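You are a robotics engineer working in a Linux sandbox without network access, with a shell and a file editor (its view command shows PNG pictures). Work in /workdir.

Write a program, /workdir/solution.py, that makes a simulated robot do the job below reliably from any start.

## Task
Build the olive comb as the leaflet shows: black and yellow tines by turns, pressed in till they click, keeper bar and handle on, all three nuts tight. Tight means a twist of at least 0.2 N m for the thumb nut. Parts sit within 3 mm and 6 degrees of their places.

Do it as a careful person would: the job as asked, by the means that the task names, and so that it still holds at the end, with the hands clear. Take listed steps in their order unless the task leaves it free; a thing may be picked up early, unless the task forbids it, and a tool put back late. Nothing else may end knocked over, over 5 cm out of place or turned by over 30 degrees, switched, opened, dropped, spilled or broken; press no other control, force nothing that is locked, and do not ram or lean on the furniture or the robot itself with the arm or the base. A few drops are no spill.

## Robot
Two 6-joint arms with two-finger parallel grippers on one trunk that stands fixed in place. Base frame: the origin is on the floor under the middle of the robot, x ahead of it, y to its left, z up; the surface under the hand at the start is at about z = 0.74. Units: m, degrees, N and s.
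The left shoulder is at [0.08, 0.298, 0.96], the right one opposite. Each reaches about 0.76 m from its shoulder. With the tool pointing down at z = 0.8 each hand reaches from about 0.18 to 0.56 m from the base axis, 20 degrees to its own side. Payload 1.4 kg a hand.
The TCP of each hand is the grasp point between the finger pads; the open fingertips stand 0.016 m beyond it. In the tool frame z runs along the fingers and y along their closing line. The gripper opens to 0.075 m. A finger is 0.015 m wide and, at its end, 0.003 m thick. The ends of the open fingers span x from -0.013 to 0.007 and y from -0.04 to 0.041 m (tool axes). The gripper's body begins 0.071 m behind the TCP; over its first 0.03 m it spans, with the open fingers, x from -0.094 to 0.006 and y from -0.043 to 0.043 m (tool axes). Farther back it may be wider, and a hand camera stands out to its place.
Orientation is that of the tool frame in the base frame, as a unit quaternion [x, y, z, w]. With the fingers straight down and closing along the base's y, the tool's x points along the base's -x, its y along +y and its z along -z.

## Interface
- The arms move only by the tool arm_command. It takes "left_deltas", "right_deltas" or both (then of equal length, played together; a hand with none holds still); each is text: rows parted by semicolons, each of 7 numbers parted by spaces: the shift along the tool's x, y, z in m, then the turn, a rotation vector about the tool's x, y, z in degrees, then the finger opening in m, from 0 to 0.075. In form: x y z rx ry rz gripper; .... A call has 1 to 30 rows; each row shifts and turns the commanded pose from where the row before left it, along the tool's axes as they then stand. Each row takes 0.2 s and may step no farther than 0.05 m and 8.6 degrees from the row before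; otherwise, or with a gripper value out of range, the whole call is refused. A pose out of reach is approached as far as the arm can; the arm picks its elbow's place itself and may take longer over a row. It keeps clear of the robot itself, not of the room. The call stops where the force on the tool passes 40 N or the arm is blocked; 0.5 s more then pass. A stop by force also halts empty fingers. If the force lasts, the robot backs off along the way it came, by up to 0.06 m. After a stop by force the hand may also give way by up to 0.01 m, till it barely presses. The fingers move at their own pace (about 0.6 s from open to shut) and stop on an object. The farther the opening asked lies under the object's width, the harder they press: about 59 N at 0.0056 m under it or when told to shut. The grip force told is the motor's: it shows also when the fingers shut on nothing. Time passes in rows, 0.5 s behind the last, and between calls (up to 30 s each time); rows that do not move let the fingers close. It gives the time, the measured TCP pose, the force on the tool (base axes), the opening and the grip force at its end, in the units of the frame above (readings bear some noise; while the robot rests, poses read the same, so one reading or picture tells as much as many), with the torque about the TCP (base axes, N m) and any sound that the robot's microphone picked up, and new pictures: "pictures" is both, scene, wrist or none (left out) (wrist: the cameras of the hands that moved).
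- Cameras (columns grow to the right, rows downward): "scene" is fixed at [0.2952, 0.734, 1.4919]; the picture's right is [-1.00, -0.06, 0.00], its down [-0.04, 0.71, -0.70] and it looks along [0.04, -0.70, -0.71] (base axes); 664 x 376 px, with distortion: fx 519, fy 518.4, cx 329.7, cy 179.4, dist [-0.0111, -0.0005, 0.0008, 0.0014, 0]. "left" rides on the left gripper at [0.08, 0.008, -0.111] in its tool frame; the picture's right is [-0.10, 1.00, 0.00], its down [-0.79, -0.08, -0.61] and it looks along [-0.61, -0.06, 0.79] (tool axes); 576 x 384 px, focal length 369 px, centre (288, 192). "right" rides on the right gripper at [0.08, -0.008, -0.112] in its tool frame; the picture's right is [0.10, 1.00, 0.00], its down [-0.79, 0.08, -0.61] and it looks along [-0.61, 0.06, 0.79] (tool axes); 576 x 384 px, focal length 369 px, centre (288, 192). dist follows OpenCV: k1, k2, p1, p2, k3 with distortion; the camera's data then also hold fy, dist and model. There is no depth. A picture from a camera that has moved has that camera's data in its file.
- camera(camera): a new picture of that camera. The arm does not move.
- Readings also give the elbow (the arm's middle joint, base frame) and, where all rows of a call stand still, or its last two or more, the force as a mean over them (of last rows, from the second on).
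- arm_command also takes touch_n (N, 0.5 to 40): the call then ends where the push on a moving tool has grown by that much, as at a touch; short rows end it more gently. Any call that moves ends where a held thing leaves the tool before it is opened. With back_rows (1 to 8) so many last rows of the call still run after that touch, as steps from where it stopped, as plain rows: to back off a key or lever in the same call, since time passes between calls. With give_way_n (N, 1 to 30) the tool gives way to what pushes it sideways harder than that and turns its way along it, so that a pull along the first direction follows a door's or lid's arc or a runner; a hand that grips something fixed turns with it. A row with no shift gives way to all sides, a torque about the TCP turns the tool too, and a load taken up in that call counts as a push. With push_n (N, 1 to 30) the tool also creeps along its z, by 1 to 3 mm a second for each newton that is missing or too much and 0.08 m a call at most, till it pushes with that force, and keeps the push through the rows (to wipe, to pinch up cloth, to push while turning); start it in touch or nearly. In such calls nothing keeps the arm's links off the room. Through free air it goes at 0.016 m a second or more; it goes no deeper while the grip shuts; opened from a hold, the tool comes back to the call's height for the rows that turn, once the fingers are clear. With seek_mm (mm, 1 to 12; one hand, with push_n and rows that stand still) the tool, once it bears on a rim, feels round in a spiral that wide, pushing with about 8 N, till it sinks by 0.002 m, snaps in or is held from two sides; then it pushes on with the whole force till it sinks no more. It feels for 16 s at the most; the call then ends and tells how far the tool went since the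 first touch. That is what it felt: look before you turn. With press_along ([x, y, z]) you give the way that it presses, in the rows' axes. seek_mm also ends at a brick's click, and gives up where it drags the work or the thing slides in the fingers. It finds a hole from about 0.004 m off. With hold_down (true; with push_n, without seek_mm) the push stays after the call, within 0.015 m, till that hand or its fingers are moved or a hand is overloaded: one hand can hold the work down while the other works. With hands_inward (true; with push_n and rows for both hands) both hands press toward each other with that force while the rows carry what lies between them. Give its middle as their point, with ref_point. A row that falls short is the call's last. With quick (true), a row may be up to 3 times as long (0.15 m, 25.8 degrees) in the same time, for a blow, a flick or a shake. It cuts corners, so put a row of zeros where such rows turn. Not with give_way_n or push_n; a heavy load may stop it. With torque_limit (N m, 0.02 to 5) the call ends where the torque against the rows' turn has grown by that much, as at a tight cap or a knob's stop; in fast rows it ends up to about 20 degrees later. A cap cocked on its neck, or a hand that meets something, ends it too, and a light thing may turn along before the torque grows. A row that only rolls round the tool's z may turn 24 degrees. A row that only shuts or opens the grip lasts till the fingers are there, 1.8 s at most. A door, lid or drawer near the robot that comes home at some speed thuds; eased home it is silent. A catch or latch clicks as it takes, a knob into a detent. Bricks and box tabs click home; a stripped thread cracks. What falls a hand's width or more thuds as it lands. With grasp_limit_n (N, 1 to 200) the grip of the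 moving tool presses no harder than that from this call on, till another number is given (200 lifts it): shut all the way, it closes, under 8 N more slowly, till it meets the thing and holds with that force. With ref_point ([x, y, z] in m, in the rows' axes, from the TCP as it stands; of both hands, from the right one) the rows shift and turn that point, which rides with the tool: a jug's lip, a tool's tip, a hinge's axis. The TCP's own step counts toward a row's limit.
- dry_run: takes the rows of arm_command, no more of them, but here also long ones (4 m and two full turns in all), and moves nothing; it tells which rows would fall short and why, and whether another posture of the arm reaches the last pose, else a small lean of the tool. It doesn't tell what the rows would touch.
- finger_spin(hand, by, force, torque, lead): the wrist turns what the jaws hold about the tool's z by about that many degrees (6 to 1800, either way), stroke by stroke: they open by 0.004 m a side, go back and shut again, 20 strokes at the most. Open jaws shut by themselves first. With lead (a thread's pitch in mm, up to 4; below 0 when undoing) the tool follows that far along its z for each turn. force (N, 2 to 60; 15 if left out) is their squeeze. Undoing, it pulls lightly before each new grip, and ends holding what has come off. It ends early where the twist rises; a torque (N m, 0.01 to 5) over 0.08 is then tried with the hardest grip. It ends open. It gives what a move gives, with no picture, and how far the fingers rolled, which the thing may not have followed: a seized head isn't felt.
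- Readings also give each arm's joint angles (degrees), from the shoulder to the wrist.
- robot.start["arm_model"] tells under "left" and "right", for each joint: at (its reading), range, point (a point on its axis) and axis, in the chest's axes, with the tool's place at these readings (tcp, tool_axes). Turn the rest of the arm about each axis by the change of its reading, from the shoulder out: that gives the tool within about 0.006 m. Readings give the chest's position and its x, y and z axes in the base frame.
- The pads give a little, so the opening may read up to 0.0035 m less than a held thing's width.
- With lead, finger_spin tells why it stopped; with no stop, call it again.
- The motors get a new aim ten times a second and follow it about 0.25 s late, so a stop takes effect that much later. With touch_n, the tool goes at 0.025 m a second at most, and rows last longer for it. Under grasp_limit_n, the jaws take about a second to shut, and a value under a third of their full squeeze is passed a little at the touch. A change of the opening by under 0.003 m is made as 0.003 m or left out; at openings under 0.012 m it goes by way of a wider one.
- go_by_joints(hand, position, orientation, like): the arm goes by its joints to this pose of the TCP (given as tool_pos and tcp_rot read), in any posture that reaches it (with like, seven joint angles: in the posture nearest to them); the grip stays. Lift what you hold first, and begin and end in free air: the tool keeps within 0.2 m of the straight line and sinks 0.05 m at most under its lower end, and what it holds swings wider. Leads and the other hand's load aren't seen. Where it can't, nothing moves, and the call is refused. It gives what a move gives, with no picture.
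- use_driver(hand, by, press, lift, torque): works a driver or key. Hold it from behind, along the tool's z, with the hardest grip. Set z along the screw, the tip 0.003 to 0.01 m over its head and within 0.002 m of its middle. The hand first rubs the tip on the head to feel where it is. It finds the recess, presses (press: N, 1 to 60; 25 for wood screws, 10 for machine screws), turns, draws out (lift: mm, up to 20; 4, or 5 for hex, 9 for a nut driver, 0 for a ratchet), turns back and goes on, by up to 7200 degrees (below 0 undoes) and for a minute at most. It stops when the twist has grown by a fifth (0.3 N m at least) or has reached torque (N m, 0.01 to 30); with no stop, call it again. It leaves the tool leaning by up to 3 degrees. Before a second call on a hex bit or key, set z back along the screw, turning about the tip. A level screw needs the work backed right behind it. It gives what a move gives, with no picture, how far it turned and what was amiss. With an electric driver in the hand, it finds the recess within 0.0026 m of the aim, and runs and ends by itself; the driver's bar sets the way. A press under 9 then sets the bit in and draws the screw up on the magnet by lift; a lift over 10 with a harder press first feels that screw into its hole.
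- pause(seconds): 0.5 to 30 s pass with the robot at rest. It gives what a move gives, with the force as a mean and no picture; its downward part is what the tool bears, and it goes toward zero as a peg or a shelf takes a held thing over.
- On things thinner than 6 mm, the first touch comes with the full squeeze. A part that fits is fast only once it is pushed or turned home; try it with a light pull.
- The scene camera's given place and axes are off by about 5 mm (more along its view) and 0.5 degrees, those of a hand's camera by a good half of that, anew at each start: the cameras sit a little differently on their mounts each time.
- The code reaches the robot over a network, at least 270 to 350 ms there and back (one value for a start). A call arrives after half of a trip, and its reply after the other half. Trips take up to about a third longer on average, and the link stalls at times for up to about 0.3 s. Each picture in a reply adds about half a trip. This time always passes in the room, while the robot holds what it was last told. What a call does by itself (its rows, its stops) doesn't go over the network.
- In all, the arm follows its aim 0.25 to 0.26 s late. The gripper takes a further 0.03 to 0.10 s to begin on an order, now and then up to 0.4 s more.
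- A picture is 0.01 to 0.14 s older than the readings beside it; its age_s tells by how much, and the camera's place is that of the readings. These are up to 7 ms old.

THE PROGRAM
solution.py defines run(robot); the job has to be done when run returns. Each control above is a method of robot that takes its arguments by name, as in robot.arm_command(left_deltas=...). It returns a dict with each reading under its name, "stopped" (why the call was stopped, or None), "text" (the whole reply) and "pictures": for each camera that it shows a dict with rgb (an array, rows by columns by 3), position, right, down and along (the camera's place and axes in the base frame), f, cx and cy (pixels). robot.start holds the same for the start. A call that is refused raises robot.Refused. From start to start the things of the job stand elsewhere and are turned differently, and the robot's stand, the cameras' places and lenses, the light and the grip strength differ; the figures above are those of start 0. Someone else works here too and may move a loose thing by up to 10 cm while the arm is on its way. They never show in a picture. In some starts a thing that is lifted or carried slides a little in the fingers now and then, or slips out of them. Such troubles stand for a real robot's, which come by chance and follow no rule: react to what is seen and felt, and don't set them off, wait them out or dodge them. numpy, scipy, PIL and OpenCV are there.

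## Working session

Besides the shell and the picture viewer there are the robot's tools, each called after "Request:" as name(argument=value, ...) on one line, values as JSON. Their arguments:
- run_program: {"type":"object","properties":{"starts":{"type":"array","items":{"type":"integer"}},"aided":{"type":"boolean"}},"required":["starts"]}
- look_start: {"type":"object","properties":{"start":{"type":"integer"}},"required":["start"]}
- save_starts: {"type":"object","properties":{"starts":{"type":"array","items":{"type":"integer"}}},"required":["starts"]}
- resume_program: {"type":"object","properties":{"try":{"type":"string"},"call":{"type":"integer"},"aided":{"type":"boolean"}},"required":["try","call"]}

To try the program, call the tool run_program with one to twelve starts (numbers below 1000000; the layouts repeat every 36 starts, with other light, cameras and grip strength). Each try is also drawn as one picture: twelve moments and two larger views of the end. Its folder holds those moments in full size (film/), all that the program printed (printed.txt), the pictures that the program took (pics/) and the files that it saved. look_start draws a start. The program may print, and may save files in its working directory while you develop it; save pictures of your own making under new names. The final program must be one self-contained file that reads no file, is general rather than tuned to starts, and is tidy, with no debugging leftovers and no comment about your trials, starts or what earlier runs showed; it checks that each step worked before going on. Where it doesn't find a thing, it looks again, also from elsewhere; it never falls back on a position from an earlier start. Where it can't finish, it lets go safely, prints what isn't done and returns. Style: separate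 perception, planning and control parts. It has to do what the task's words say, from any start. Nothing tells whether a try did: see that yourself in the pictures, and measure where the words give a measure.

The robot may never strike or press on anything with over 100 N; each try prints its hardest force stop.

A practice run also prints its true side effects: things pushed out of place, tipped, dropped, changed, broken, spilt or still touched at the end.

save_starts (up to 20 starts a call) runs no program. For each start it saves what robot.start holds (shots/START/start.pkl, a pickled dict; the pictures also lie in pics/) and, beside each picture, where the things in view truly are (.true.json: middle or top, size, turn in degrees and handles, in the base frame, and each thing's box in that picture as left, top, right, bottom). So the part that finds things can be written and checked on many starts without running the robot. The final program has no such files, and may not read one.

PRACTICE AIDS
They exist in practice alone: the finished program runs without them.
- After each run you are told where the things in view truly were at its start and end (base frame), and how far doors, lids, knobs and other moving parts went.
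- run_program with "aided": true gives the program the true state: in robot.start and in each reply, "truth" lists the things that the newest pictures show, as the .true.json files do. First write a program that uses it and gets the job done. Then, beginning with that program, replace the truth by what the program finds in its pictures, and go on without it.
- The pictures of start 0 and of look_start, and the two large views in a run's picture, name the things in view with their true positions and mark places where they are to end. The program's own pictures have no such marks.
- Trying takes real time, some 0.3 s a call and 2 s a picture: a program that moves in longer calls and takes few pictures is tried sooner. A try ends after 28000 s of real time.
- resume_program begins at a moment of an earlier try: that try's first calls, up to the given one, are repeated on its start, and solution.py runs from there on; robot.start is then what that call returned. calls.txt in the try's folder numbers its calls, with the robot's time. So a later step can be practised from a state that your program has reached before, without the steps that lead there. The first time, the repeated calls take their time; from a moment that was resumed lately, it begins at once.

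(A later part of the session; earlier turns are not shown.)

```bash
cd /workdir && sed -n 1,420p src/g_job.py
```

```text
# =============================================================================================
# Job: looking for things
# =============================================================================================

SEARCH_SPOTS = np.array(level([(0.3, -0.28), (0.5, -0.45), (0.5, -0.12), (0.3, 0.28), (0.5, 0.4),
                               (0.5, 0.12), (0.3, 0), (0.68, -0.25), (0.3, -0.55)], TABLE_Z))
BACK_OF_TABLE = np.array(level([(0.8, -0.15), (0.8, 0.2)], TABLE_Z + 0.1))


class Lookout:
    """Moves the cameras to find things."""

    def __init__(self, world, arms):
        self.world, self.arms = world, arms

    def survey(self, start):
        """Find all things, and what the cameras and the arms' readings are off by."""
        world, arms = self.world, self.arms
        world.start_over()
        for side in SIDES:
            over_table = shift(0.35, ARM_BASE[side][1, 3], 0.97) @ leaning(0, 0)
            arms.travel(side, over_table, alone=False)
            world.mount[side] = fit_mount(side, [(arms.view(side), world.gap[side])])
            arms.park(side)
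        for name in ("head", "bar", "handle", "rack", *NUTS):
            world.put(name, np.eye(4))
        for colour, slots in RACK_SLOTS.items():
            for tine, slot in zip((t for t in TINES if TINES[t] == colour), slots):
                world.put(tine, slot, spread(0.2, 0.1, 0.5, 0), "rack")
        scenes = [arms.view("scene"), arms.view("scene", start)]
        world.put("head", [*candidates(world, scenes, "head", WORK_AREA), on_table(0.4, 0, 0)][0])
        find_leaflet(world, scenes)
        self.find("head", scenes, "right")
        self.calibrate("right", "head", (50, -50))
        right = self.overviews(SEARCH_SPOTS[:3])
        for name in (*NUTS, "handle", "bar"):
            self.find(name, scenes[:1] + right, "right")
        left = self.overviews(SEARCH_SPOTS[3:5])
        self.find("rack", scenes[:1] + left, "left")
        self.calibrate("left", "rack", (50, -50))
        self.link_arms()
        if not find_leaflet(world, scenes):
            find_leaflet(world, self.overviews(BACK_OF_TABLE))
        find_table(world, scenes[:1] + right + left)

    def overviews(self, spots):
        return list(filter(None, [self.view_of(spot, 0.42) for spot in spots]))

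    def calibrate(self, side, name, rolls):
        """Look at a thing from several sides, which shows what the arm's readings are off by."""
        for roll in rolls:
            self.spot(side, name, self.world.pose(name), 0.3, roll * DEG)

    def link_arms(self):
        """Let the arms look at the head by turns, which ties together what the two of them see."""
        world, head = self.world, self.world.pose("head")
        view = self.view_of(head[:3, 3], 0.3, "left")
        if not (view and recognise(world, view, "head", head, unmoved=True)):
            raise Lost("head")
        self.calibrate("left", "head", [-50])
        view = self.view_of(head[:3, 3], 0.3, "right")
        if not (view and track(world, view, "head")):
            raise Lost("head")

    def view_of(self, point, distance, side=None, roll=0.0):
        """A view of a point from a hand's camera, or None."""
        side = side or next(filter(self.world.held, SIDES), nearer_side(point))
        tool = viewpoint(self.world, side, point, distance, roll)
        if tool is None:
            return None
        self.arms.travel(side, tool)
        return self.arms.view(side)

    def spot(self, side, name, middle, distance, roll=0.0):
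        """A view towards a pose in which a thing was made out, or None."""
        world, view = self.world, self.view_of(middle[:3, 3], distance, side, roll)
        if view and (track(world, view, name) or recognise(world, view, name, world.pose(name))):
            return view
        return None

    def searching_views(self, first):
        yield first
        for side in itertools.filterfalse(self.world.held, SIDES):
            self.arms.park(side)
        yield [self.arms.view("scene")]
        for spot in SEARCH_SPOTS:
            yield [self.view_of(spot, 0.4, roll=25 * DEG)]

    def find(self, name, first, side=None):
        """Search for a thing in some first views and then all over, and make sure from near."""
        for views in self.searching_views(first):
            for place in candidates(self.world, filter(None, views), name, WORK_AREA)[:2]:
                near = self.view_of(place[:3, 3], 0.32, side)
                if near and recognise(self.world, near, name, place):
                    return
        raise Lost(name)

    def find_again(self, name, side=None):
        world, before = self.world, self.world.pose(name)
        view = self.view_of(before[:3, 3], 0.36, side)
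        if not (view and (recognise(world, view, name, before) or track(world, view, name))):
            self.find(name, [view], side)

    def review(self, side, point):
        """Make sure that no loose part has been moved from round about a point."""
        view = self.view_of(point, 0.33, side)
        for name in self.world.loose_parts() if view else ():
            if track(self.world, view, name) is False:
                raise Lost(name)

    def glance(self, side, name):
        """Look at a thing, and at what the hand holds, from where the hand is.

        Tells whether the thing showed well.
        """
        view = self.arms.view(side)
        if self.world.held(side):
            track(self.world, view, self.world.held(side))
        before = self.world.pose(name)
        seen = track(self.world, view, name)
        if not seen and stretch(self.world.joints[side]) > 0.1:
            seen = recognise(self.world, view, name, before, unmoved=True) or seen
        if seen is False or displacement(name, before, self.world.pose(name)) > 14 * MM:
            raise Lost(name)
        return seen

    def make_sure(self, side, name):
        """Glance at a thing; if that leaves doubt, look at it from a better place."""
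        before = self.world.pose(name)
        if not self.glance(side, name):
            self.find_again(name, side)
            if displacement(name, before, self.world.pose(name)) > 14 * MM:
                raise Lost(name)

    def sits(self, side, step):
        """Whether a part shows on its seat."""
        for roll in (0, 50 * DEG, -50 * DEG):
            view = self.spot(side, "head", self.world.pose(step.name), 0.24, roll)
            height = view and height_over_seat(self.world, view, step.name, step.seat)
            if height is not None and height < 3 * MM:
                return True
        return False


# =============================================================================================
# Job: handling things
# =============================================================================================

CARRY_Z = TABLE_Z + 15 * MM
POISED_Z = TABLE_Z + 36 * MM     # open fingers are just above the things that lie on the table
HOVER = 5 * MM
FEELING = [shift(radius * MM * np.cos(2.4 * i), radius * MM * np.sin(2.4 * i))
           for i, radius in enumerate([0, 0, 0, *np.linspace(0.8, 2.6, 9)])]
STIRRING = [shift(radius * MM * np.cos(4.5 * radius), radius * MM * np.sin(4.5 * radius))
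            for radius in 4 * np.sqrt(np.linspace(0, 1, 30))]
LIGHT_PUSH = 4


class Hands:
    """Takes things, one at a time, and puts them where they should go."""

    def __init__(self, world, arms, lookout):
        self.world, self.arms, self.lookout = world, arms, lookout
        self.side, self.grip, self.origin = "left", None, None
        self.intent = np.eye(4)     # the tool pose that the last move was for

    @property
    def load(self):
        return self.world.held(self.side)

    @property
    def leading_point(self):
        """The point of the load that has to find its seat, in the tool's frame."""
        return (self.world.place[self.load] @ shift(y=HANDLE_HOLE * (self.load == "handle")))[:3, 3]

    def reach_for(self, side, name, hold, opening, back, alone=True):
        """Bring the open fingers round a thing, guided by the hand's camera."""
        world, arms, base = self.world, self.arms, self.world.parent[name] or name

        def tool():
            return world.pose(name) @ hold

        self.intent = tool()
        least = TABLE_Z if length(arms.miss(side, world.pose(name))) < 50 * MM else TRAVEL_Z
        arms.travel(side, stand_off(world, side, tool(), back), least, alone)
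        self.lookout.make_sure(side, base)
        self.side, arms.opening[side] = side, opening
        if base == name:
            arms.travel(side, raised(world, side, tool(), POISED_Z), TABLE_Z, alone)
            self.lookout.glance(side, name)
            arms.settle(side, raised(world, side, tool(), POISED_Z), 3 * MM)
        arms.travel(side, tool(), TABLE_Z, alone)
        if base not in ("head", *NUTS):     # these show badly from so near
            self.lookout.glance(side, base)
        if length(arms.miss(side, tool()) * [1, 1, 0.7]) > 7 * MM:
            raise Lost(base)
        arms.settle(side, tool(), 1.2 * MM)

    def take(self, name, choice):
        """Grip a thing as planned."""
        world, arms, grips = self.world, self.arms, GRIPS[name]
        side, grip, turned = SIDES[choice[0]], choice[1], grips.turns[choice[2]]
        hold, width, base = grips.tools[grip, 0], grips.widths[grip], world.parent[name] or name
        self.reach_for(side, name, turned @ hold, width + TAKING, 70 * MM)
        arms.set_fingers(side, 0)
        world.jostle(base, TOUCHED)
        if abs(world.gap[side] - width + MM) > 3 * MM:
            arms.set_fingers(side, width + TAKING)
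            raise Lost(base)
        self.grip, self.origin = grip, (world.parent[name], world.place[name])
        world.put(name, world.pose(name) @ turned)
        world.clasp(name, side, hold, GRIPPED)

    def best_turn(self, place, rise):
        """Of the turns that leave the load alike, the one that suits the hand at a place."""
        costs = costs_at(self.world, self.load, place, LEAVING, rise)
        choice = cheapest(costs[SIDES.index(self.side), self.grip])
        if not choice:
            raise Trouble(f"the place of the {self.load} is out of reach")
        return GRIPS[self.load].turns[choice]

    def set_down(self, place):
        """Lay the load on the table."""
        tool = place @ self.best_turn(place, 0.0) @ inverse(self.world.place[self.load])
        self.arms.travel(self.side, shift(z=HOVER) @ tool, CARRY_Z)
        self.arms.glide(self.side, shift(z=-MM) @ tool, 6 * MM, free=False)
        self.let_go(None, place)

    def insert(self, base, seat, rise, enough):
        """Let the load down onto its seat on another thing, feeling round till it sinks enough."""
        world, arms, side, name = self.world, self.arms, self.side, self.load
        seat = seat @ self.best_turn(world.pose(base) @ seat, rise)

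        def tool(height):
            return shift(z=height) @ world.pose(base) @ seat @ inverse(world.place[name])

        def sink(aside):
            """Lower the load till it meets something; returns how far above its seat that is."""
            for height in [*np.arange(rise - 10 * MM, 8 * MM, -22 * MM), -MM]:
                if arms.miss(side, tool(0))[2] > height:
                    arms.glide(side, aside @ tool(height), 6 * MM, free=False)
                if arms.miss(side, tool(0))[2] > height + 5 * MM:
                    break
            return arms.miss(side, tool(0))[2]

        self.intent = tool(0)
        for count, aside in enumerate(FEELING):
            if count % 4 == 0:
                offsets = (25 * MM, 45 * MM) if name == "bar" else (55 * MM, 0)
                arms.travel(side, stand_off(world, side, tool(rise + HOVER), *offsets), CARRY_Z)
                self.lookout.make_sure(side, base)
                arms.travel(side, tool(rise + HOVER), CARRY_Z)
                arms.settle(side, tool(rise + HOVER), 2 * MM, self.leading_point)
            self.lookout.glance(side, base)
            arms.settle(side, aside @ tool(rise + HOVER), 0.8 * MM, self.leading_point)
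            above = sink(aside)
            if above > enough and name == "handle":
                arms.bear_down(side, STIRRING @ tool(above), world.pose(side)[:3, 3], LIGHT_PUSH)
                world.jostle(base, 2 * TOUCHED)
                above = sink(aside)
            if above < enough:
                return
            world.jostle(base, TOUCHED / 2)
            arms.glide(side, aside @ tool(rise + HOVER))
        raise Trouble(f"the {name} does not go onto its seat")

    def let_go(self, base, place):
        """Open the fingers, and note where the load now is."""
        world, name = self.world, self.load
        world.put(name, place, SEATED if base else np.zeros(6), base)
        world.jostle(base or name, TOUCHED if base else NUDGED)
        self.arms.set_fingers(self.side, GRIPS[name].widths[self.grip] + LEAVING)

    def put_back(self):
        base, place = self.origin
        if base:
            self.insert(base, place, TINE_PEG, 5 * MM)
            self.let_go(base, place)
        else:
            self.set_down(place)

    def move(self, name, place):
        """Take a thing to another place on the table."""
        choice = plan_grip(self.world, name, place)
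        if not choice:
            raise Trouble(f"the {name} cannot be moved")
        self.lookout.review(SIDES[choice[0]], place[:3, 3])
        self.take(name, choice)
        self.set_down(place)
        self.lookout.find_again(name, self.side)

    def slide(self, name, side, hold, opening, way):
        """Touch a thing, and take it along the table."""
        world, arms = self.world, self.arms
        self.reach_for(side, name, shift(z=HOVER) @ hold, opening, 50 * MM)
        start = world.pose(name)
        tools = between(start, way @ start, np.linspace(-0.35, 1.2, 20).clip(0, 1)) @ hold
        push = LIGHT_PUSH * (name in NUTS) * ramp(np.arange(len(tools)), -1, 2)
        arms.glide(side, tools[0], free=False)
        arms.bear_down(side, tools, start[:3, 3], push)
        arms.glide(side, shift(z=HOVER) @ tools[-1])
        world.place[name] = way @ start
        world.jostle(name, NUDGED)
        self.lookout.find_again(name, side)

    def bring_within_reach(self, name):
        """If no hand can grip a loose part well, slide it, or take away what lies before it."""
        for reserve in (AMPLE, SCANT, SCANT, SCANT):
            if can_take(self.world, name, reserve):
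                break
            if sliding := plan_slide(self.world, name, reserve):
                self.slide(name, *sliding)
            elif reserve == SCANT and (clearing := plan_clearing(self.world, name)):
                self.move(*clearing)


# =============================================================================================
# Job: turning a nut
# =============================================================================================

THREAD = 6.5 * MM       # a nut rests on its stud this far above its seat, till it is turned
SNUG = 0.15             # N m by which the twist grows when a nut has come down
TIGHT = 0.32            # N m as they are read, which is with the wrist's friction
WRING = 30 * DEG
HOLD_DOWN = 8           # N with which the fingertips keep the clamped part down


class NutRunner:
    """Runs a nut down its stud, stroke by stroke, and tightens it."""

    def __init__(self, hands, step):
        self.world, self.arms, self.hands, self.step = hands.world, hands.arms, hands, step
        self.side = self.hold = self.span = None
        self.twists = []        # what the nut has borne since it became snug

    @property
    def nut(self):
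        return self.world.pose(self.step.name)

    @property
    def height(self):
        return self.world.place[self.step.name][2, 3] - self.step.seat[2, 3]

    def tools(self, angles):
        return np.array([self.nut @ turn(z=-angle) @ self.hold for angle in angles])

    def bear(self, angles, forces, **options):
        return self.arms.bear_down(self.side, self.tools(angles), self.nut[:3, 3], forces, **options)

    def aim(self):
        """Put one hand's open fingers astride an end of the comb, and the other's round the nut."""
        world, hands, name = self.world, self.hands, self.step.name
        plan = plan_stroke(world, self.step)
        if not plan:
            raise Trouble(f"the {name} cannot be turned where it is")
        self.side, self.hold, self.span, post = plan

        def off_post():
            return length(self.arms.miss(OTHER[self.side], world.pose("head") @ post))

        if off_post() > 12 * MM:
            hands.reach_for(OTHER[self.side], "head", post, GRIPS["end"].widths[0], 70 * MM)
        hands.reach_for(self.side, name, self.hold, NUT_WIDTH + LEAVING, 55 * MM, alone=False)
        if off_post() > 18 * MM:
            raise Lost("head")

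    def grip(self, squeeze):
        self.arms.set_fingers(self.side, 0, squeeze)
        if abs(self.world.gap[self.side] - NUT_WIDTH + MM) > 3 * MM:
            self.arms.set_fingers(self.side, NUT_WIDTH + LEAVING)
            raise Lost("head")

    def angle(self):
        return -yaw_of(inverse(self.nut) @ self.world.pose(self.side) @ inverse(self.hold))

    def release(self, drift, start=0.0):
        """Let go of the nut, and note how far it has gone down and the head may have turned."""
        world, name = self.world, self.step.name
        sunk = min(PITCH * (self.angle() - start) / (2 * np.pi), self.height)
        self.arms.set_fingers(self.side, NUT_WIDTH + LEAVING)
        world.place[name] = shift(z=-sunk) @ world.place[name]
        world.loosen_about("head", self.nut, spread(1.5, 0, 0, drift))

    def stroke(self):
        """Grip the nut, turn it and let it go. Tells whether it became snug."""
        self.grip(FULL_GRIP if self.height < 1.4 * PITCH else 15)
        free = self.bear(np.arange(self.span, DEG, -15 * DEG)[::-1], 0, torque_limit=SNUG)
        snug = "torque" in (self.arms.reply["stopped"] or "")
        self.release(0.6 if free else 3)
        if not free and not snug:
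            raise Trouble(f"the {self.side} arm was stopped as it turned the {self.step.name}")
        return snug

    def run_down(self):
        turned = 0.0
        for strokes in itertools.count():
            if strokes % 4 == 0:
                self.aim()
            else:
                self.roll(self.span, 0)
            if self.stroke():
                return
            turned += self.span
            if turned / (2 * np.pi) > 1.6 * THREAD / PITCH:
                raise Trouble(f"the {self.step.name} does not take the thread")

    def roll(self, start, end):
        """Turn the open fingers round the nut."""
        angles = np.linspace(start, end, round(abs(end - start) / (15 * DEG)) + 1)[1:]
        if len(angles):
            path = self.world.joints_for(self.side, self.tools(angles))[0]
            self.arms.follow(self.side, path, quick=True)

    def wring(self):
        """Turn the snug nut on with the hardest grip. Returns the twist that it bears.

        The fingertips press the clamped part down, so that the nut does not rub on it.
        """
```

```bash
cd /workdir && sed -n '421,$p' src/g_job.py
```

```text
        self.aim()
        start = max(np.arange(0, self.span - WRING + DEG, 15 * DEG),
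                    key=lambda angle: abs((turn(z=-angle - 5 * DEG) @ self.hold)[0, 1]))
        self.roll(0, start)
        self.arms.set_fingers(self.side, NUT_WIDTH + 2 * MM)
        self.hold = shift(z=-4 * MM) @ self.hold
        self.bear([start] * 4, HOLD_DOWN * ramp(np.arange(4), -1, 2))
        self.grip(FULL_GRIP)
        self.bear(start + WRING * ramp(np.arange(9), -1, 5), HOLD_DOWN)
        twist = self.arms.twist(self.side, self.nut[:3, 3])
        self.bear([self.angle() - 4 * DEG] * 3, np.linspace(HOLD_DOWN, 0, 3))
        self.release(4, start)
        return twist

    def tighten(self):
        for _ in range(self.step.wrings + 5):
            if len(self.twists) >= self.step.wrings and self.twists[-1] >= TIGHT:
                return
            if not self.twists:
                self.run_down()
            twist = self.wring()
            self.twists = [*self.twists, twist] if twist > SNUG else []
        raise Trouble(f"the {self.step.name} does not get tight")


# =============================================================================================
# Job: the steps
# =============================================================================================

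SURVEYS, TRIES = 3, 12


class Job:
    def __init__(self, robot):
        self.start = robot.start
        self.world = World(robot.start["pictures"]["scene"])
        self.arms = Arms(robot, self.world)
        self.lookout = Lookout(self.world, self.arms)
        self.hands = Hands(self.world, self.arms, self.lookout)
        self.steps, self.runners = [], {}
        self.arranged = 0       # the number of next steps for which the things are well placed

    def build(self):
        self.look_round()
        while self.steps:
            self.persist(self.steps[0])
            self.steps.pop(0)

    def look_round(self):
        for _ in range(SURVEYS):
            try:
                self.lookout.survey(self.start)
                self.steps = leaflet_steps(self.world)
                return
            except Trouble as new:
                trouble = new
        raise trouble

    def persist(self, step):
        """Do a step; after trouble, set right what can be set right and go on with it."""
        trouble = None
        for _ in range(TRIES):
            try:
                if isinstance(trouble, Lost):
                    self.lookout.find_again(trouble.name)
                elif trouble and self.hands.load:
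                    with contextlib.suppress(Trouble):
                        self.hands.put_back()
                return self.do(step)
            except Trouble as new:
                trouble, self.arranged = new, 0
                self.world.mishaps.append(self.hands.intent)
        raise trouble

    def arrange(self):
        for name in self.world.loose_parts():
            self.hands.bring_within_reach(name)
        moves, served = plan_arrangement(self.world, self.steps)
        for name, place in moves:
            self.hands.move(name, place)
        self.arranged = served

    def do(self, step):
        if self.arranged <= 0 and not self.hands.load:
            self.arrange()
        if self.world.parent[step.name] != "head":
            self.fit(step)
        if step.name in NUTS:
            self.runners.setdefault(step, NutRunner(self.hands, step)).tighten()
            self.arranged = 0       # the head has crept while the nut was turned
        if step.name not in TINES and not self.lookout.sits(self.hands.side, step):
            raise Trouble(f"the {step.name} does not sit on its seat")
        self.arranged -= 1

    def fit(self, step):
        world, arms, hands, name = self.world, self.arms, self.hands, step.name
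        if hands.load not in (None, name):
            hands.put_back()
        if not hands.load:
            choice = plan_grip(world, name, world.pose("head") @ step.seat, step.rise)
            if not choice:
                raise Trouble(f"the {name} or its seat is out of reach")
            hands.take(name, choice)
        clicks = arms.clicks
        hands.insert("head", step.seat, step.rise, step.enough)
        for force in (22, 29, 36) if name in TINES else ():
            if arms.clicks == clicks:
                arms.press(hands.side, world.pose(name)[:3, 3], force)
        if name in TINES and arms.clicks == clicks:
            raise Trouble(f"the {name} does not click")
        hands.let_go("head", shift(z=THREAD * (name in NUTS)) @ step.seat)

    def withdraw(self):
        """Let go of what is still held, and take the hands clear."""
        with contextlib.suppress(Trouble):
            if self.hands.load:
                self.hands.put_back()
        for side in SIDES:
            with contextlib.suppress(Trouble):
                if self.world.held(side):
                    self.arms.touch_down(side)
                    self.hands.let_go(None, self.world.pose(self.hands.load))
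                self.arms.park(side)


def run(robot):
    job = Job(robot)
    try:
        job.build()
    except (Trouble, robot.Refused) as trouble:
        undone = ", ".join(dict.fromkeys(step.name for step in job.steps)) or "the whole comb"
        print(f"Stopped because {trouble}. Not done: {undone}.")
    job.withdraw()
```

```bash
cd /workdir && cat src/a_geometry.py src/b_shapes.py
```

```text
"""Build the olive comb: yellow tines, black tines, keeper bar, two nuts, handle, last nut.

The file has five parts.
  Models      poses, the arm's kinematics and the shapes of the parts
  Perception  fits the shapes to the pictures, and calibrates the arms as it does so
  Planning    grasps, places on the table and collision-free paths
  Control     rows for the arms, with the joints' friction taken out
  Job         the leaflet's steps, each of them checked
Poses are 4 x 4 matrices. Lengths are metres, but the drawings of the shapes are in millimetres.
"""
import contextlib
import copy
import functools
import itertools
from dataclasses import dataclass

import cv2
import numpy as np
from scipy.ndimage import gaussian_filter1d
from scipy.spatial import cKDTree
from scipy.spatial.transform import Rotation

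MM = 1e-3
DEG = np.pi / 180
TABLE_Z = 0.74
SIDES = ("left", "right")
OTHER = {"left": "right", "right": "left"}


class Trouble(Exception):
    """A step did not work out."""


class Lost(Trouble):
    """A thing is not where it was taken to be."""

    def __init__(self, name):
        super().__init__(f"the {name} is not where it was")
        self.name = name


# =============================================================================================
# Models: poses
# =============================================================================================

def pose(rotation=np.eye(3), position=(0, 0, 0)):
    out = np.eye(4)
    out[:3, :3], out[:3, 3] = rotation, position
    return out


def shift(x=0.0, y=0.0, z=0.0):
    return pose(position=(x, y, z))


def turn(x=0.0, y=0.0, z=0.0):
    """The pose that a rotation vector stands for."""
    return pose(cv2.Rodrigues(np.array([x, y, z], float))[0])


def nudge(six):
    """The pose of a shift and a rotation vector."""
    return shift(*six[:3]) @ turn(*six[3:])


def rotation_vector(frame):
    return Rotation.from_matrix(frame[..., :3, :3]).as_rotvec()


def inverse(frame):
    return np.linalg.inv(frame)


def apply(frame, points):
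    """Points (n x 3) as one pose, or each of a stack of poses, moves them."""
    return points @ np.swapaxes(frame[..., :3, :3], -1, -2) + frame[..., None, :3, 3]


def length(vectors):
    return np.linalg.norm(vectors, axis=-1)


def unit(vectors):
    return vectors / np.maximum(length(vectors), 1e-12)[..., None]


def wrap(angle, period=2 * np.pi):
    return (angle + period / 2) % period - period / 2


def on_table(x, y, yaw):
    """One pose, or a stack of poses, flat on the table."""
    x, y, yaw = np.broadcast_arrays(x, y, yaw)
    out = np.zeros(x.shape + (4, 4)) + shift(z=TABLE_Z)
    out[..., 0, 0] = out[..., 1, 1] = np.cos(yaw)
    out[..., 1, 0], out[..., 0, 1] = np.sin(yaw), -np.sin(yaw)
    out[..., 0, 3], out[..., 1, 3] = x, y
    return out


def yaw_of(frame):
    return np.arctan2(frame[..., 1, 0], frame[..., 0, 0])


def tilt_of(frame):
    return np.arccos(np.clip(frame[..., 2, 2], -1, 1))


def between(start, end, shares):
    """Poses along the straight way from one pose to another."""
    spin = rotation_vector(inverse(start) @ end)
    way = end[:3, 3] - start[:3, 3]
    return np.array([shift(*(way * s)) @ start @ turn(*(spin * s)) for s in shares])


def hinge_twists(points, axes):
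    """The twists (6 x n: velocity at the origin, spin) of unit turns about lines."""
    return np.c_[np.cross(points, axes), axes].T


def frame_twists(frame):
    """The twists (6 x 6) of unit shifts along, and unit turns about, a frame's axes."""
    shifts = np.vstack([frame[:3, :3], np.zeros((3, 3))])
    return np.hstack([shifts, hinge_twists(frame[:3, 3], frame[:3, :3].T)])


def from_axes(axes, position):
    """The pose with the proper rotation that is nearest to three rounded axes."""
    u, _, vt = np.linalg.svd(np.transpose(axes))
    return pose(u @ vt, position)


# =============================================================================================
# Models: the arm
# =============================================================================================

ARM_BASE = {"left": shift(0.06, 0.3, 0.96), "right": shift(0.06, -0.3, 0.96)}
READING_SIGNS = {"left": np.array([-1, 1, 1, 1, 1, 1]), "right": np.array([1, 1, 1, 1, -1, -1])}
READING_ZEROS = np.array([0, 0, 90, 90, 90, 0])
JOINT_LOW = np.array([-120, -60, -88, -178, -88, -118]) * DEG
JOINT_HIGH = np.array([120, 118, 85, -2, 88, 118]) * DEG
JOINT_AXES = np.array([[0, 0, 1], [0, 1, 0], [0, 1, 0], [0, 1, 0], [1, 0, 0], [0, 0, 1.0]])
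LINKS = np.array([[0, 0, 0], [20, 0, 0], [0, 0, 264], [245, 0, 60], [0, 0, -74], [0, 0, 0]]) * MM
LINK_SHIFTS = [shift(*link) for link in LINKS]
JOINT_SPINS = [np.pad(np.cross(np.eye(3), axis), (0, 1)) for axis in JOINT_AXES]
FINGERS_DOWN = turn(y=np.pi)
WRIST_TO_TOOL = FINGERS_DOWN @ shift(0.044, 0, 0.1663)
CAMERA_MOUNT = {
    "left": from_axes([[-0.0974, 0.9953, 0], [-0.7872, -0.077, -0.6119], [-0.609, -0.0597, 0.791]],
                      (0.0802, 0.0081, -0.1118)),
    "right": from_axes([[0.0974, 0.9953, 0], [-0.7872, 0.077, -0.6119], [-0.609, 0.0597, 0.791]],
                       (0.0802, -0.0081, -0.1118)),
}


def link_frames(joints):
    """The frames after each joint, and then the tool's, from the arm's base."""
    frames = [np.eye(4)]
    angles = np.moveaxis(joints, -1, 0)[..., None, None]
    for link, spin, sine, cosine in zip(LINK_SHIFTS, JOINT_SPINS, np.sin(angles), np.cos(angles)):
        frames.append(frames[-1] @ (link + sine * spin + (1 - cosine) * (spin @ spin)))
    return np.array(frames[1:] + [frames[-1] @ WRIST_TO_TOOL])


def joint_twists(frames):
    axes = np.einsum("nij,nj->ni", frames[:6, :3, :3], JOINT_AXES)
    return hinge_twists(frames[:6, :3, 3], axes)


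def solve_joints(tools):
    """Joint angles for tool poses (from the arm's base), and the reach that is left over."""
    wrist = tools @ inverse(WRIST_TO_TOOL)
    x, y, z = np.moveaxis(wrist[..., :3, 3], -1, 0)
    swing = np.arctan2(y, x)
    rest = on_table(0, 0, -swing)[..., :3, :3] @ wrist[..., :3, :3]
    pitch = np.arctan2(rest[..., 0, 2], rest[..., 2, 2])
    sway = -np.arcsin(np.clip(rest[..., 1, 2], -1, 1))
    roll = np.arctan2(rest[..., 1, 0], rest[..., 1, 1])
    ahead = np.hypot(x, y) - LINKS[1, 0] - LINKS[4, 2] * np.sin(pitch)
    up = z - LINKS[4, 2] * np.cos(pitch)
    upper, fore, span = length(LINKS[2]), length(LINKS[3]), np.hypot(ahead, up)
    bend = np.arccos(np.clip((span**2 - upper**2 - fore**2) / (2 * upper * fore), -1, 1))
    shoulder = np.arctan2(ahead, up) - np.arctan2(fore * np.sin(bend), upper + fore * np.cos(bend))
    elbow = bend - np.arctan2(LINKS[3, 0], LINKS[3, 2])
    joints = np.stack([swing, shoulder, elbow, pitch - shoulder - elbow, sway, roll], -1)
    return joints, upper + fore - span


def sag_loads(joints):
    """Roughly the torques (N m) of the arm's own weight on shoulder and elbow."""
    shoulder, elbow = joints[..., 1], joints[..., 2]
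    on_elbow = 4.2 * np.cos(shoulder + elbow - 0.24)
    return np.stack([7.2 * np.sin(shoulder) + on_elbow, on_elbow], -1)


def stretch(joints):
    """Zero while the elbow is well bent, and one when it is nearly straight."""
    return np.interp(joints[..., 2:3], [-58 * DEG, -34 * DEG], [1, 0])


def leaning(heading, lean, cant=0.0):
    """The tool's orientation when it points down, and ahead by `lean` towards `heading`.

    The closing line stays level, unless `cant` turns the tool about its own x axis.
    """
    return turn(z=heading) @ turn(y=-lean) @ FINGERS_DOWN @ turn(x=cant)


# =============================================================================================
# Models: the shapes of the parts
# =============================================================================================

ORANGE, GREEN, YELLOW, BLACK, METAL, WOOD, REDDISH, BRIGHT, DARK, CREASE = range(10)
PLAIN = -1                      # hides what lies behind it, but its own edges are not used

SOCKET_TOP = 24 * MM
SOCKET_X = np.arange(-5, 6) * 20 * MM
RACK_TOP = 16 * MM
TINE_PEG = 11 * MM              # a tine's origin is under its collar, above the peg
TINE_HEIGHT = {BLACK: 88 * MM, YELLOW: 66 * MM}
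RACK_SLOTS = {BLACK: [shift((i - 2.5) * 36 * MM, 24 * MM, RACK_TOP) for i in range(6)],
              YELLOW: [shift((i - 2) * 36 * MM, -24 * MM, RACK_TOP) for i in range(5)]}
BAR_SEAT = shift(z=28 * MM)
HANDLE_HOLE = 68 * MM           # from the handle's middle, along its y
HANDLE_SEAT = shift(y=-62 * MM - HANDLE_HOLE)
NUT_WIDTH = 27 * MM
NUT_LOBES = 0.8 * MM            # by which its rim is not round
PITCH = 1 * MM


@dataclass(frozen=True)
class Stud:
    """A stud in the head's frame: its place, its top and the face that its nut bears on."""
    x: float
    y: float
    top: float
    seat: float
    heading: float = 0.0    # of the part that the nut clamps


BAR_STUDS = (Stud(143 * MM, 0, 53 * MM, 40 * MM), Stud(-143 * MM, 0, 53 * MM, 40 * MM))
HANDLE_STUD = Stud(0, -62 * MM, 31.5 * MM, 19 * MM, 90 * DEG)


class Solid:
    """A convex body between two polygons that have as many corners."""

    def __init__(self, low, high, look):
        low, high = np.array(low, float) * MM, np.array(high, float) * MM
        n = len(low)
        this = np.arange(n)
        after = (this + 1) % n
        self.look = look
        self.corners = np.vstack([low, high])
        self.middle = self.corners.mean(0)
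        normals = np.vstack([np.cross(high[after] - low, high - low[after]),
                             np.cross(low, low[after]).sum(0), np.cross(high, high[after]).sum(0)])
        faces = np.vstack([(low + low[after] + high + high[after]) / 4, low.mean(0), high.mean(0)])
        self.normals = unit(normals) * np.sign(((faces - self.middle) * normals).sum(1))[:, None]
        self.offsets = (self.normals * faces).sum(1)
        self.starts = np.vstack([low, low, high])
        self.ends = np.vstack([high, low[after], high[after]])
        self.face_a = self.normals[np.tile(this, 3)]
        self.face_b = self.normals[np.r_[(this - 1) % n, [n] * n, [n + 1] * n]]


class Loop:
    """A closed line on a face; `look` says how its inside differs from its outside."""

    def __init__(self, points, look, facing=1):
        self.look = look
        self.starts = np.array(points, float) * MM
        self.ends = np.roll(self.starts, -1, 0)
        self.middle = self.starts.mean(0)
        self.face_a = np.tile([0.0, 0.0, facing], (len(self.starts), 1))
        self.face_b = -self.face_a


class Shape:
    """Solids and loops, and probes: points that should (+) or should not (-) show a colour.

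    Edges under the height `shaded` are lost in the thing's own shadow.
    """

    def __init__(self, solids, loops=(), probes=(), shaded=-np.inf):
        parts = [*solids, *loops]
        counts = [len(part.starts) for part in parts]
        self.solids = solids
        self.probes = [(np.array(points, float) * MM, look, w) for points, look, w in probes]
        self.starts = np.vstack([part.starts for part in parts])
        self.ends = np.vstack([part.ends for part in parts])
        self.face_a = np.vstack([part.face_a for part in parts])
        self.face_b = np.vstack([part.face_b for part in parts])
        self.middles = np.repeat([part.middle for part in parts], counts, 0)
        self.looks = np.repeat([part.look for part in parts], counts)
        self.looks[np.maximum(self.starts, self.ends)[:, 2] < shaded * MM] = PLAIN
        self.is_loop = np.repeat([isinstance(part, Loop) for part in parts], counts)
        self.corners = np.vstack([solid.corners for solid in solids])
        self.normals = np.vstack([solid.normals for solid in solids])
        self.offsets = np.concatenate([solid.offsets for solid in solids])
        self.first_faces = np.cumsum([0] + [len(solid.offsets) for solid in solids[:-1]])
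        self.solid_looks = np.array([solid.look for solid in solids])
        self.centre = (self.corners.min(0) + self.corners.max(0)) / 2
        self.radius = length(self.corners - self.centre).max()

    def cloud(self):
        """Points along all edges and just under all faces, a few millimetres apart."""
        edges = [np.linspace(a, b, int(length(b - a) / (5 * MM)) + 2)
                 for a, b in zip(self.starts, self.ends)]
        lattice = np.array(grid(*(np.arange(high - 0.1 * MM, low, -10 * MM) for low, high
                                  in zip(self.corners.min(0), self.corners.max(0)))))
        skin = lattice[abs(self.distance(lattice) + 4 * MM) < 4 * MM]
        return thinned(np.vstack([self.corners, *edges, skin]), 4 * MM)

    def distance(self, points):
        """How far points lie outside the shape, at least; below zero inside it."""
        beyond = points @ self.normals.T - self.offsets
        return np.maximum.reduceat(beyond, self.first_faces, -1).min(-1)

    def cast(self, eye, points):
        """The share of the way from the eye to each point at which it meets the shape, and the
        look of what it meets."""
        shares, looks = np.full(len(points), np.inf), np.full(len(points), PLAIN)
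        near = length(np.cross(unit(points - eye), self.centre - eye)) < self.radius
        if near.any():
            slope = (points[near] - eye) @ self.normals.T + 1e-15
            crossing = (self.offsets - self.normals @ eye) / slope
            enter = np.maximum.reduceat(np.where(slope < 0, crossing, 0), self.first_faces, 1)
            leave = np.minimum.reduceat(np.where(slope > 0, crossing, 9), self.first_faces, 1)
            enter[enter >= leave] = np.inf
            shares[near], looks[near] = enter.min(1), self.solid_looks[enter.argmin(1)]
        return shares, looks

    def outline(self, eye, spacing):
        """Points on silhouettes and facing loops, an angle apart: places, outward ways, edges."""
        sight = eye - self.starts
        front_a, front_b = (sight * self.face_a).sum(1) > 0, (sight * self.face_b).sum(1) > 0
        edges = np.flatnonzero((front_a != front_b) & (self.looks != PLAIN)
                               & (front_a | ~self.is_loop))
        angles = length(unit(sight[edges]) - unit(eye - self.ends[edges]))
        passed = np.r_[0, np.cumsum(angles)]
        marks = np.arange(spacing / 2, passed[-1], spacing)
        index = np.searchsorted(passed, marks) - 1
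        edges, share = edges[index], (marks - passed[index]) / angles[index]
        along = self.ends[edges] - self.starts[edges]
        points = self.starts[edges] + share[:, None] * along
        outward = unit(np.cross(along, points - eye))
        outward *= np.sign(((points - self.middles[edges]) * outward).sum(1))[:, None]
        return points, outward, edges


def thinned(points, spacing):
    return points[np.unique(np.floor(points / spacing), axis=0, return_index=True)[1]]


def level(corners, z):
    return [(x, y, z) for x, y in corners]


def rectangle(x0, x1, y0, y1, z):
    return level([(x0, y0), (x1, y0), (x1, y1), (x0, y1)], z)


def circle(x, y, z, radius):
    angles = np.arange(12) * 30 * DEG
    radius = radius * 1.015         # as wide, on average, as the true circle
    return level(zip(x + radius * np.cos(angles), y + radius * np.sin(angles)), z)


def box(x0, x1, y0, y1, z0, z1, look=PLAIN):
    return Solid(rectangle(x0, x1, y0, y1, z0), rectangle(x0, x1, y0, y1, z1), look)


def cone(x, y, z0, z1, r0, r1, look=PLAIN):
    return Solid(circle(x, y, z0, r0), circle(x, y, z1, r1), look)


def grid(*axes):
    return list(itertools.product(*axes))


def head_shape():
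    """The origin is on the table under the middle socket; the neck points along -y."""
    web = [(-50.6, -17), (50.6, -17), (16, -60), (-16, -60)]
    solids = [box(-159.3, 159.3, -17, 17, 0.8, 11.2, ORANGE),
              box(-16, 16, -85.8, -17, 0.8, 7, ORANGE),
              Solid(level(web, 0.8), level(web, 5.7), ORANGE)]
    loops = []
    for s in (1, -1):
        solids += [box(s * 127.4, s * 158.5, -12.4, 12.4, 11, 27.7, ORANGE),
                   box(s * 11, s * 16, -85.8, -17, 7, 16, ORANGE)]
        loops += [Loop(rectangle(s * 127.4, s * 158.5, -12.4, 12.4, 27.7), CREASE),
                  Loop(rectangle(s * 11, s * 16, -85.8, -19, 16), CREASE)]
    for stud in (*BAR_STUDS, HANDLE_STUD):
        solids.append(cone(stud.x / MM, stud.y / MM, 7, stud.top / MM, 3, 3))
    for x in SOCKET_X / MM:
        solids.append(cone(x, 0, 11, 24, 9.1, 9.1, ORANGE))
        loops += [Loop(circle(x, 0, 24, 9.1), CREASE), Loop(circle(x, 0, 22.4, 4.1), DARK)]
    along = np.linspace(-150, 150, 11)
    inside = grid(along, (-9, 9), [8]) + grid((-11, 11), (-30, -45, -60, -76), [7])
    around = (grid(along, [36], [8]) + grid((-150, -110, -70, 70, 110, 150), [-36], [8])
              + grid((-178, 178), (-9, 9), [8]) + grid((-34, 34), [-76], [7]))
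    return Shape(solids, loops, [(inside, ORANGE, 1), (around, ORANGE, -1)])


def rack_shape():
    inside = grid(np.linspace(-100, 100, 6), (-38, 0, 38), [16])
    around = grid((-90, -30, 30, 90), (-68, 68), [8]) + grid((-130, 130), (-30, 0, 30), [8])
    return Shape([box(-112, 112, -48, 48, 0, 16)],
                 [Loop(rectangle(-112.1, 112.1, -48.1, 48.1, 16), CREASE)],
                 [(inside, WOOD, 1), (around, WOOD, -1)])


def tine_shape(colour):
    top = TINE_HEIGHT[colour] / MM
    profile = [(-TINE_PEG / MM, -9, 2.45, 3.68), (-9, 0, 3.68, 3.68), (0, 4.45, 7.5, 7.5),
               (4.45, top - 22, 4.8, 4.8), (top - 22, top, 4.8, 2.3)]
    solids = [cone(0, 0, *piece, colour) for piece in profile]
    return Shape(solids, [], [(grid([0], [0], np.linspace(3, top - 10, 6)), colour, 0.25)])


def bar_shape():
    holes = [(x, 6) for x in SOCKET_X / MM] + [(stud.x / MM, 3.7) for stud in BAR_STUDS]
    loops = [Loop(rectangle(-160, 160, -12, 12, 12), BRIGHT)]
    loops += [Loop(circle(x, 0, 12, radius), DARK) for x, radius in holes]
    inside = (grid((-154, -132, -116, 116, 132, 154), (-5, 5), [12])
              + grid(range(-90, 91, 20), (-7, 7), [12]))
    around = grid(np.linspace(-150, 150, 9), (-28, 28), [8]) + grid((-172, 172), (-6, 0, 6), [10])
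    return Shape([box(-160, 160, -12, 12, 0, 12)], loops,
                 [(inside, METAL, 1), (around, METAL, -1)])


def handle_shape():
    """A rounded wooden grip, and a flat tang along +y."""
    def ring(y, size):
        quarter = np.array([13 + 6.6j, 11.3 + 11.3j, 6.6 + 13j])
        return [(c.real, y, 13 + c.imag) for i in range(4) for c in size * quarter * 1j**i]

    rings = [ring(*at) for at in ((-92.7, 0.62), (-91, 0.86), (-86.3, 1), (32.4, 1), (37.1, 0.86),
                                  (38.8, 0.62))]
    grip = [Solid(a, b, WOOD) for a, b in itertools.pairwise(rings)]
    loops = [Loop(rectangle(-10, 10, 38, 91.8, 19.1), CREASE),
             Loop(circle(0, HANDLE_HOLE / MM, 19.1, 3.75), DARK)]
    along = np.linspace(-82, 28, 6)
    around = grid((-29, 29), along, [13]) + grid((-5, 5), (-110, 56), [13])
    return Shape([*grip, box(-10, 10, 36, 92, 7, 19.1)], loops,
                 [(grid((-5, 5), along, [13]), WOOD, 0.7), (around, WOOD, -0.9),
                  (grid((-4, 4), (48, 58, 82), [19]), METAL, 0.3),
                  (grid((-24, 24), (58, 82), [13]), METAL, -0.3)], shaded=8)


def nut_shape():
    return Shape([cone(0, 0, 0, 4.7, 6, 6), cone(0, 0, 4.7, 17, 13.1, 13.1, GREEN)],
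                 [Loop(circle(0, 0, 17, 3.1), DARK)],
                 [(circle(0, 0, 12, 8), GREEN, 1), (circle(0, 0, 11, 25), GREEN, -2)])


def leaflet_shape():
    """A sheet that leans on its stand, known by the three rows of combs that are drawn on it."""
    def strokes(middles):
        return [(x + along, -96.5 + 0.451 * (up - 0.2 * along), 0.892 * (up - 0.2 * along))
                for x, up in middles for along in (-36, -12, 12, 36)]

    drawn = [(0, 216), (133, 216), (-133, 120), (0, 120), (133, 120), (-133, 46), (0, 46)]
    blank = [(x, up + 24) for x, up in drawn] + [(x, up - 28) for x, up in drawn]
    return Shape([Solid(rectangle(-210, 210, -96.5, 96.5, 0), rectangle(-210, 210, 35, 40, 265),
                        PLAIN)], [],
                 [(strokes([(-133, 216)]), ORANGE, 0.4), (strokes(drawn), REDDISH, 0.6),
                  (strokes(blank), REDDISH, -0.6)])


@functools.lru_cache(maxsize=None)
def hand_shape(gap_mm, stroke_mm=0):
    """Fingers, gripper body, wrist motor and camera, in the tool's frame.

    With a stroke, the fingers fill all the room that they pass through as they open by that much.
    """
    camera = [[(x, y, z) for x, z in ((89, -105), (102, -122), (85, -136), (71, -118))]
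              for y in (-20, 20)]
    solids = [box(-94, 6, -43, 43, -101, -70), cone(-44, 0, -240, -101, 36, 36),
              Solid(*camera, PLAIN), box(-10, 80, -12, 12, -130, -114)]
    sections = [(16, -6.5, 3), (-12, -28, 7.5), (-40, -54, 19), (-56, -88, 25), (-70, -88, 28)]
    for s in (1, -1):
        rings = [rectangle(back, 6.3, s * gap_mm / 2, s * ((gap_mm + stroke_mm) / 2 + thick), z)
                 for z, back, thick in sections]
        solids += [Solid(a, b, PLAIN) for a, b in itertools.pairwise(rings)]
    return Shape(solids)


# A finger's outline as its own camera sees it, from the outer flank over the tip to the back edge;
# y counts from the pad.
FINGER_OUTLINE = np.array([[6.47, 24.6, -54], [6.08, 7.47, -11.91], [6.2, 2.55, 15.32],
                           [4.77, 0.26, 15.9], [-7.64, -0.37, 12.4], [-47.34, 1.99, -32.43]]) * MM

TINES = {f"{word} tine {i + 1}": colour for word, colour in (("yellow", YELLOW), ("black", BLACK))
         for i in range(len(RACK_SLOTS[colour]))}
NUTS = ("nut 1", "nut 2", "nut 3")
SHAPES = {"head": head_shape(), "rack": rack_shape(), "bar": bar_shape(), "handle": handle_shape(),
          "leaflet": leaflet_shape(), **{name: nut_shape() for name in NUTS},
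          **{name: tine_shape(colour) for name, colour in TINES.items()}}
LYING = {name: shift(z=7.5 * MM) @ turn(y=np.pi / 2 + 4.5 * MM / TINE_HEIGHT[TINES[name]])
         if name in TINES else np.eye(4) for name in SHAPES}     # how each thing rests on the table
```

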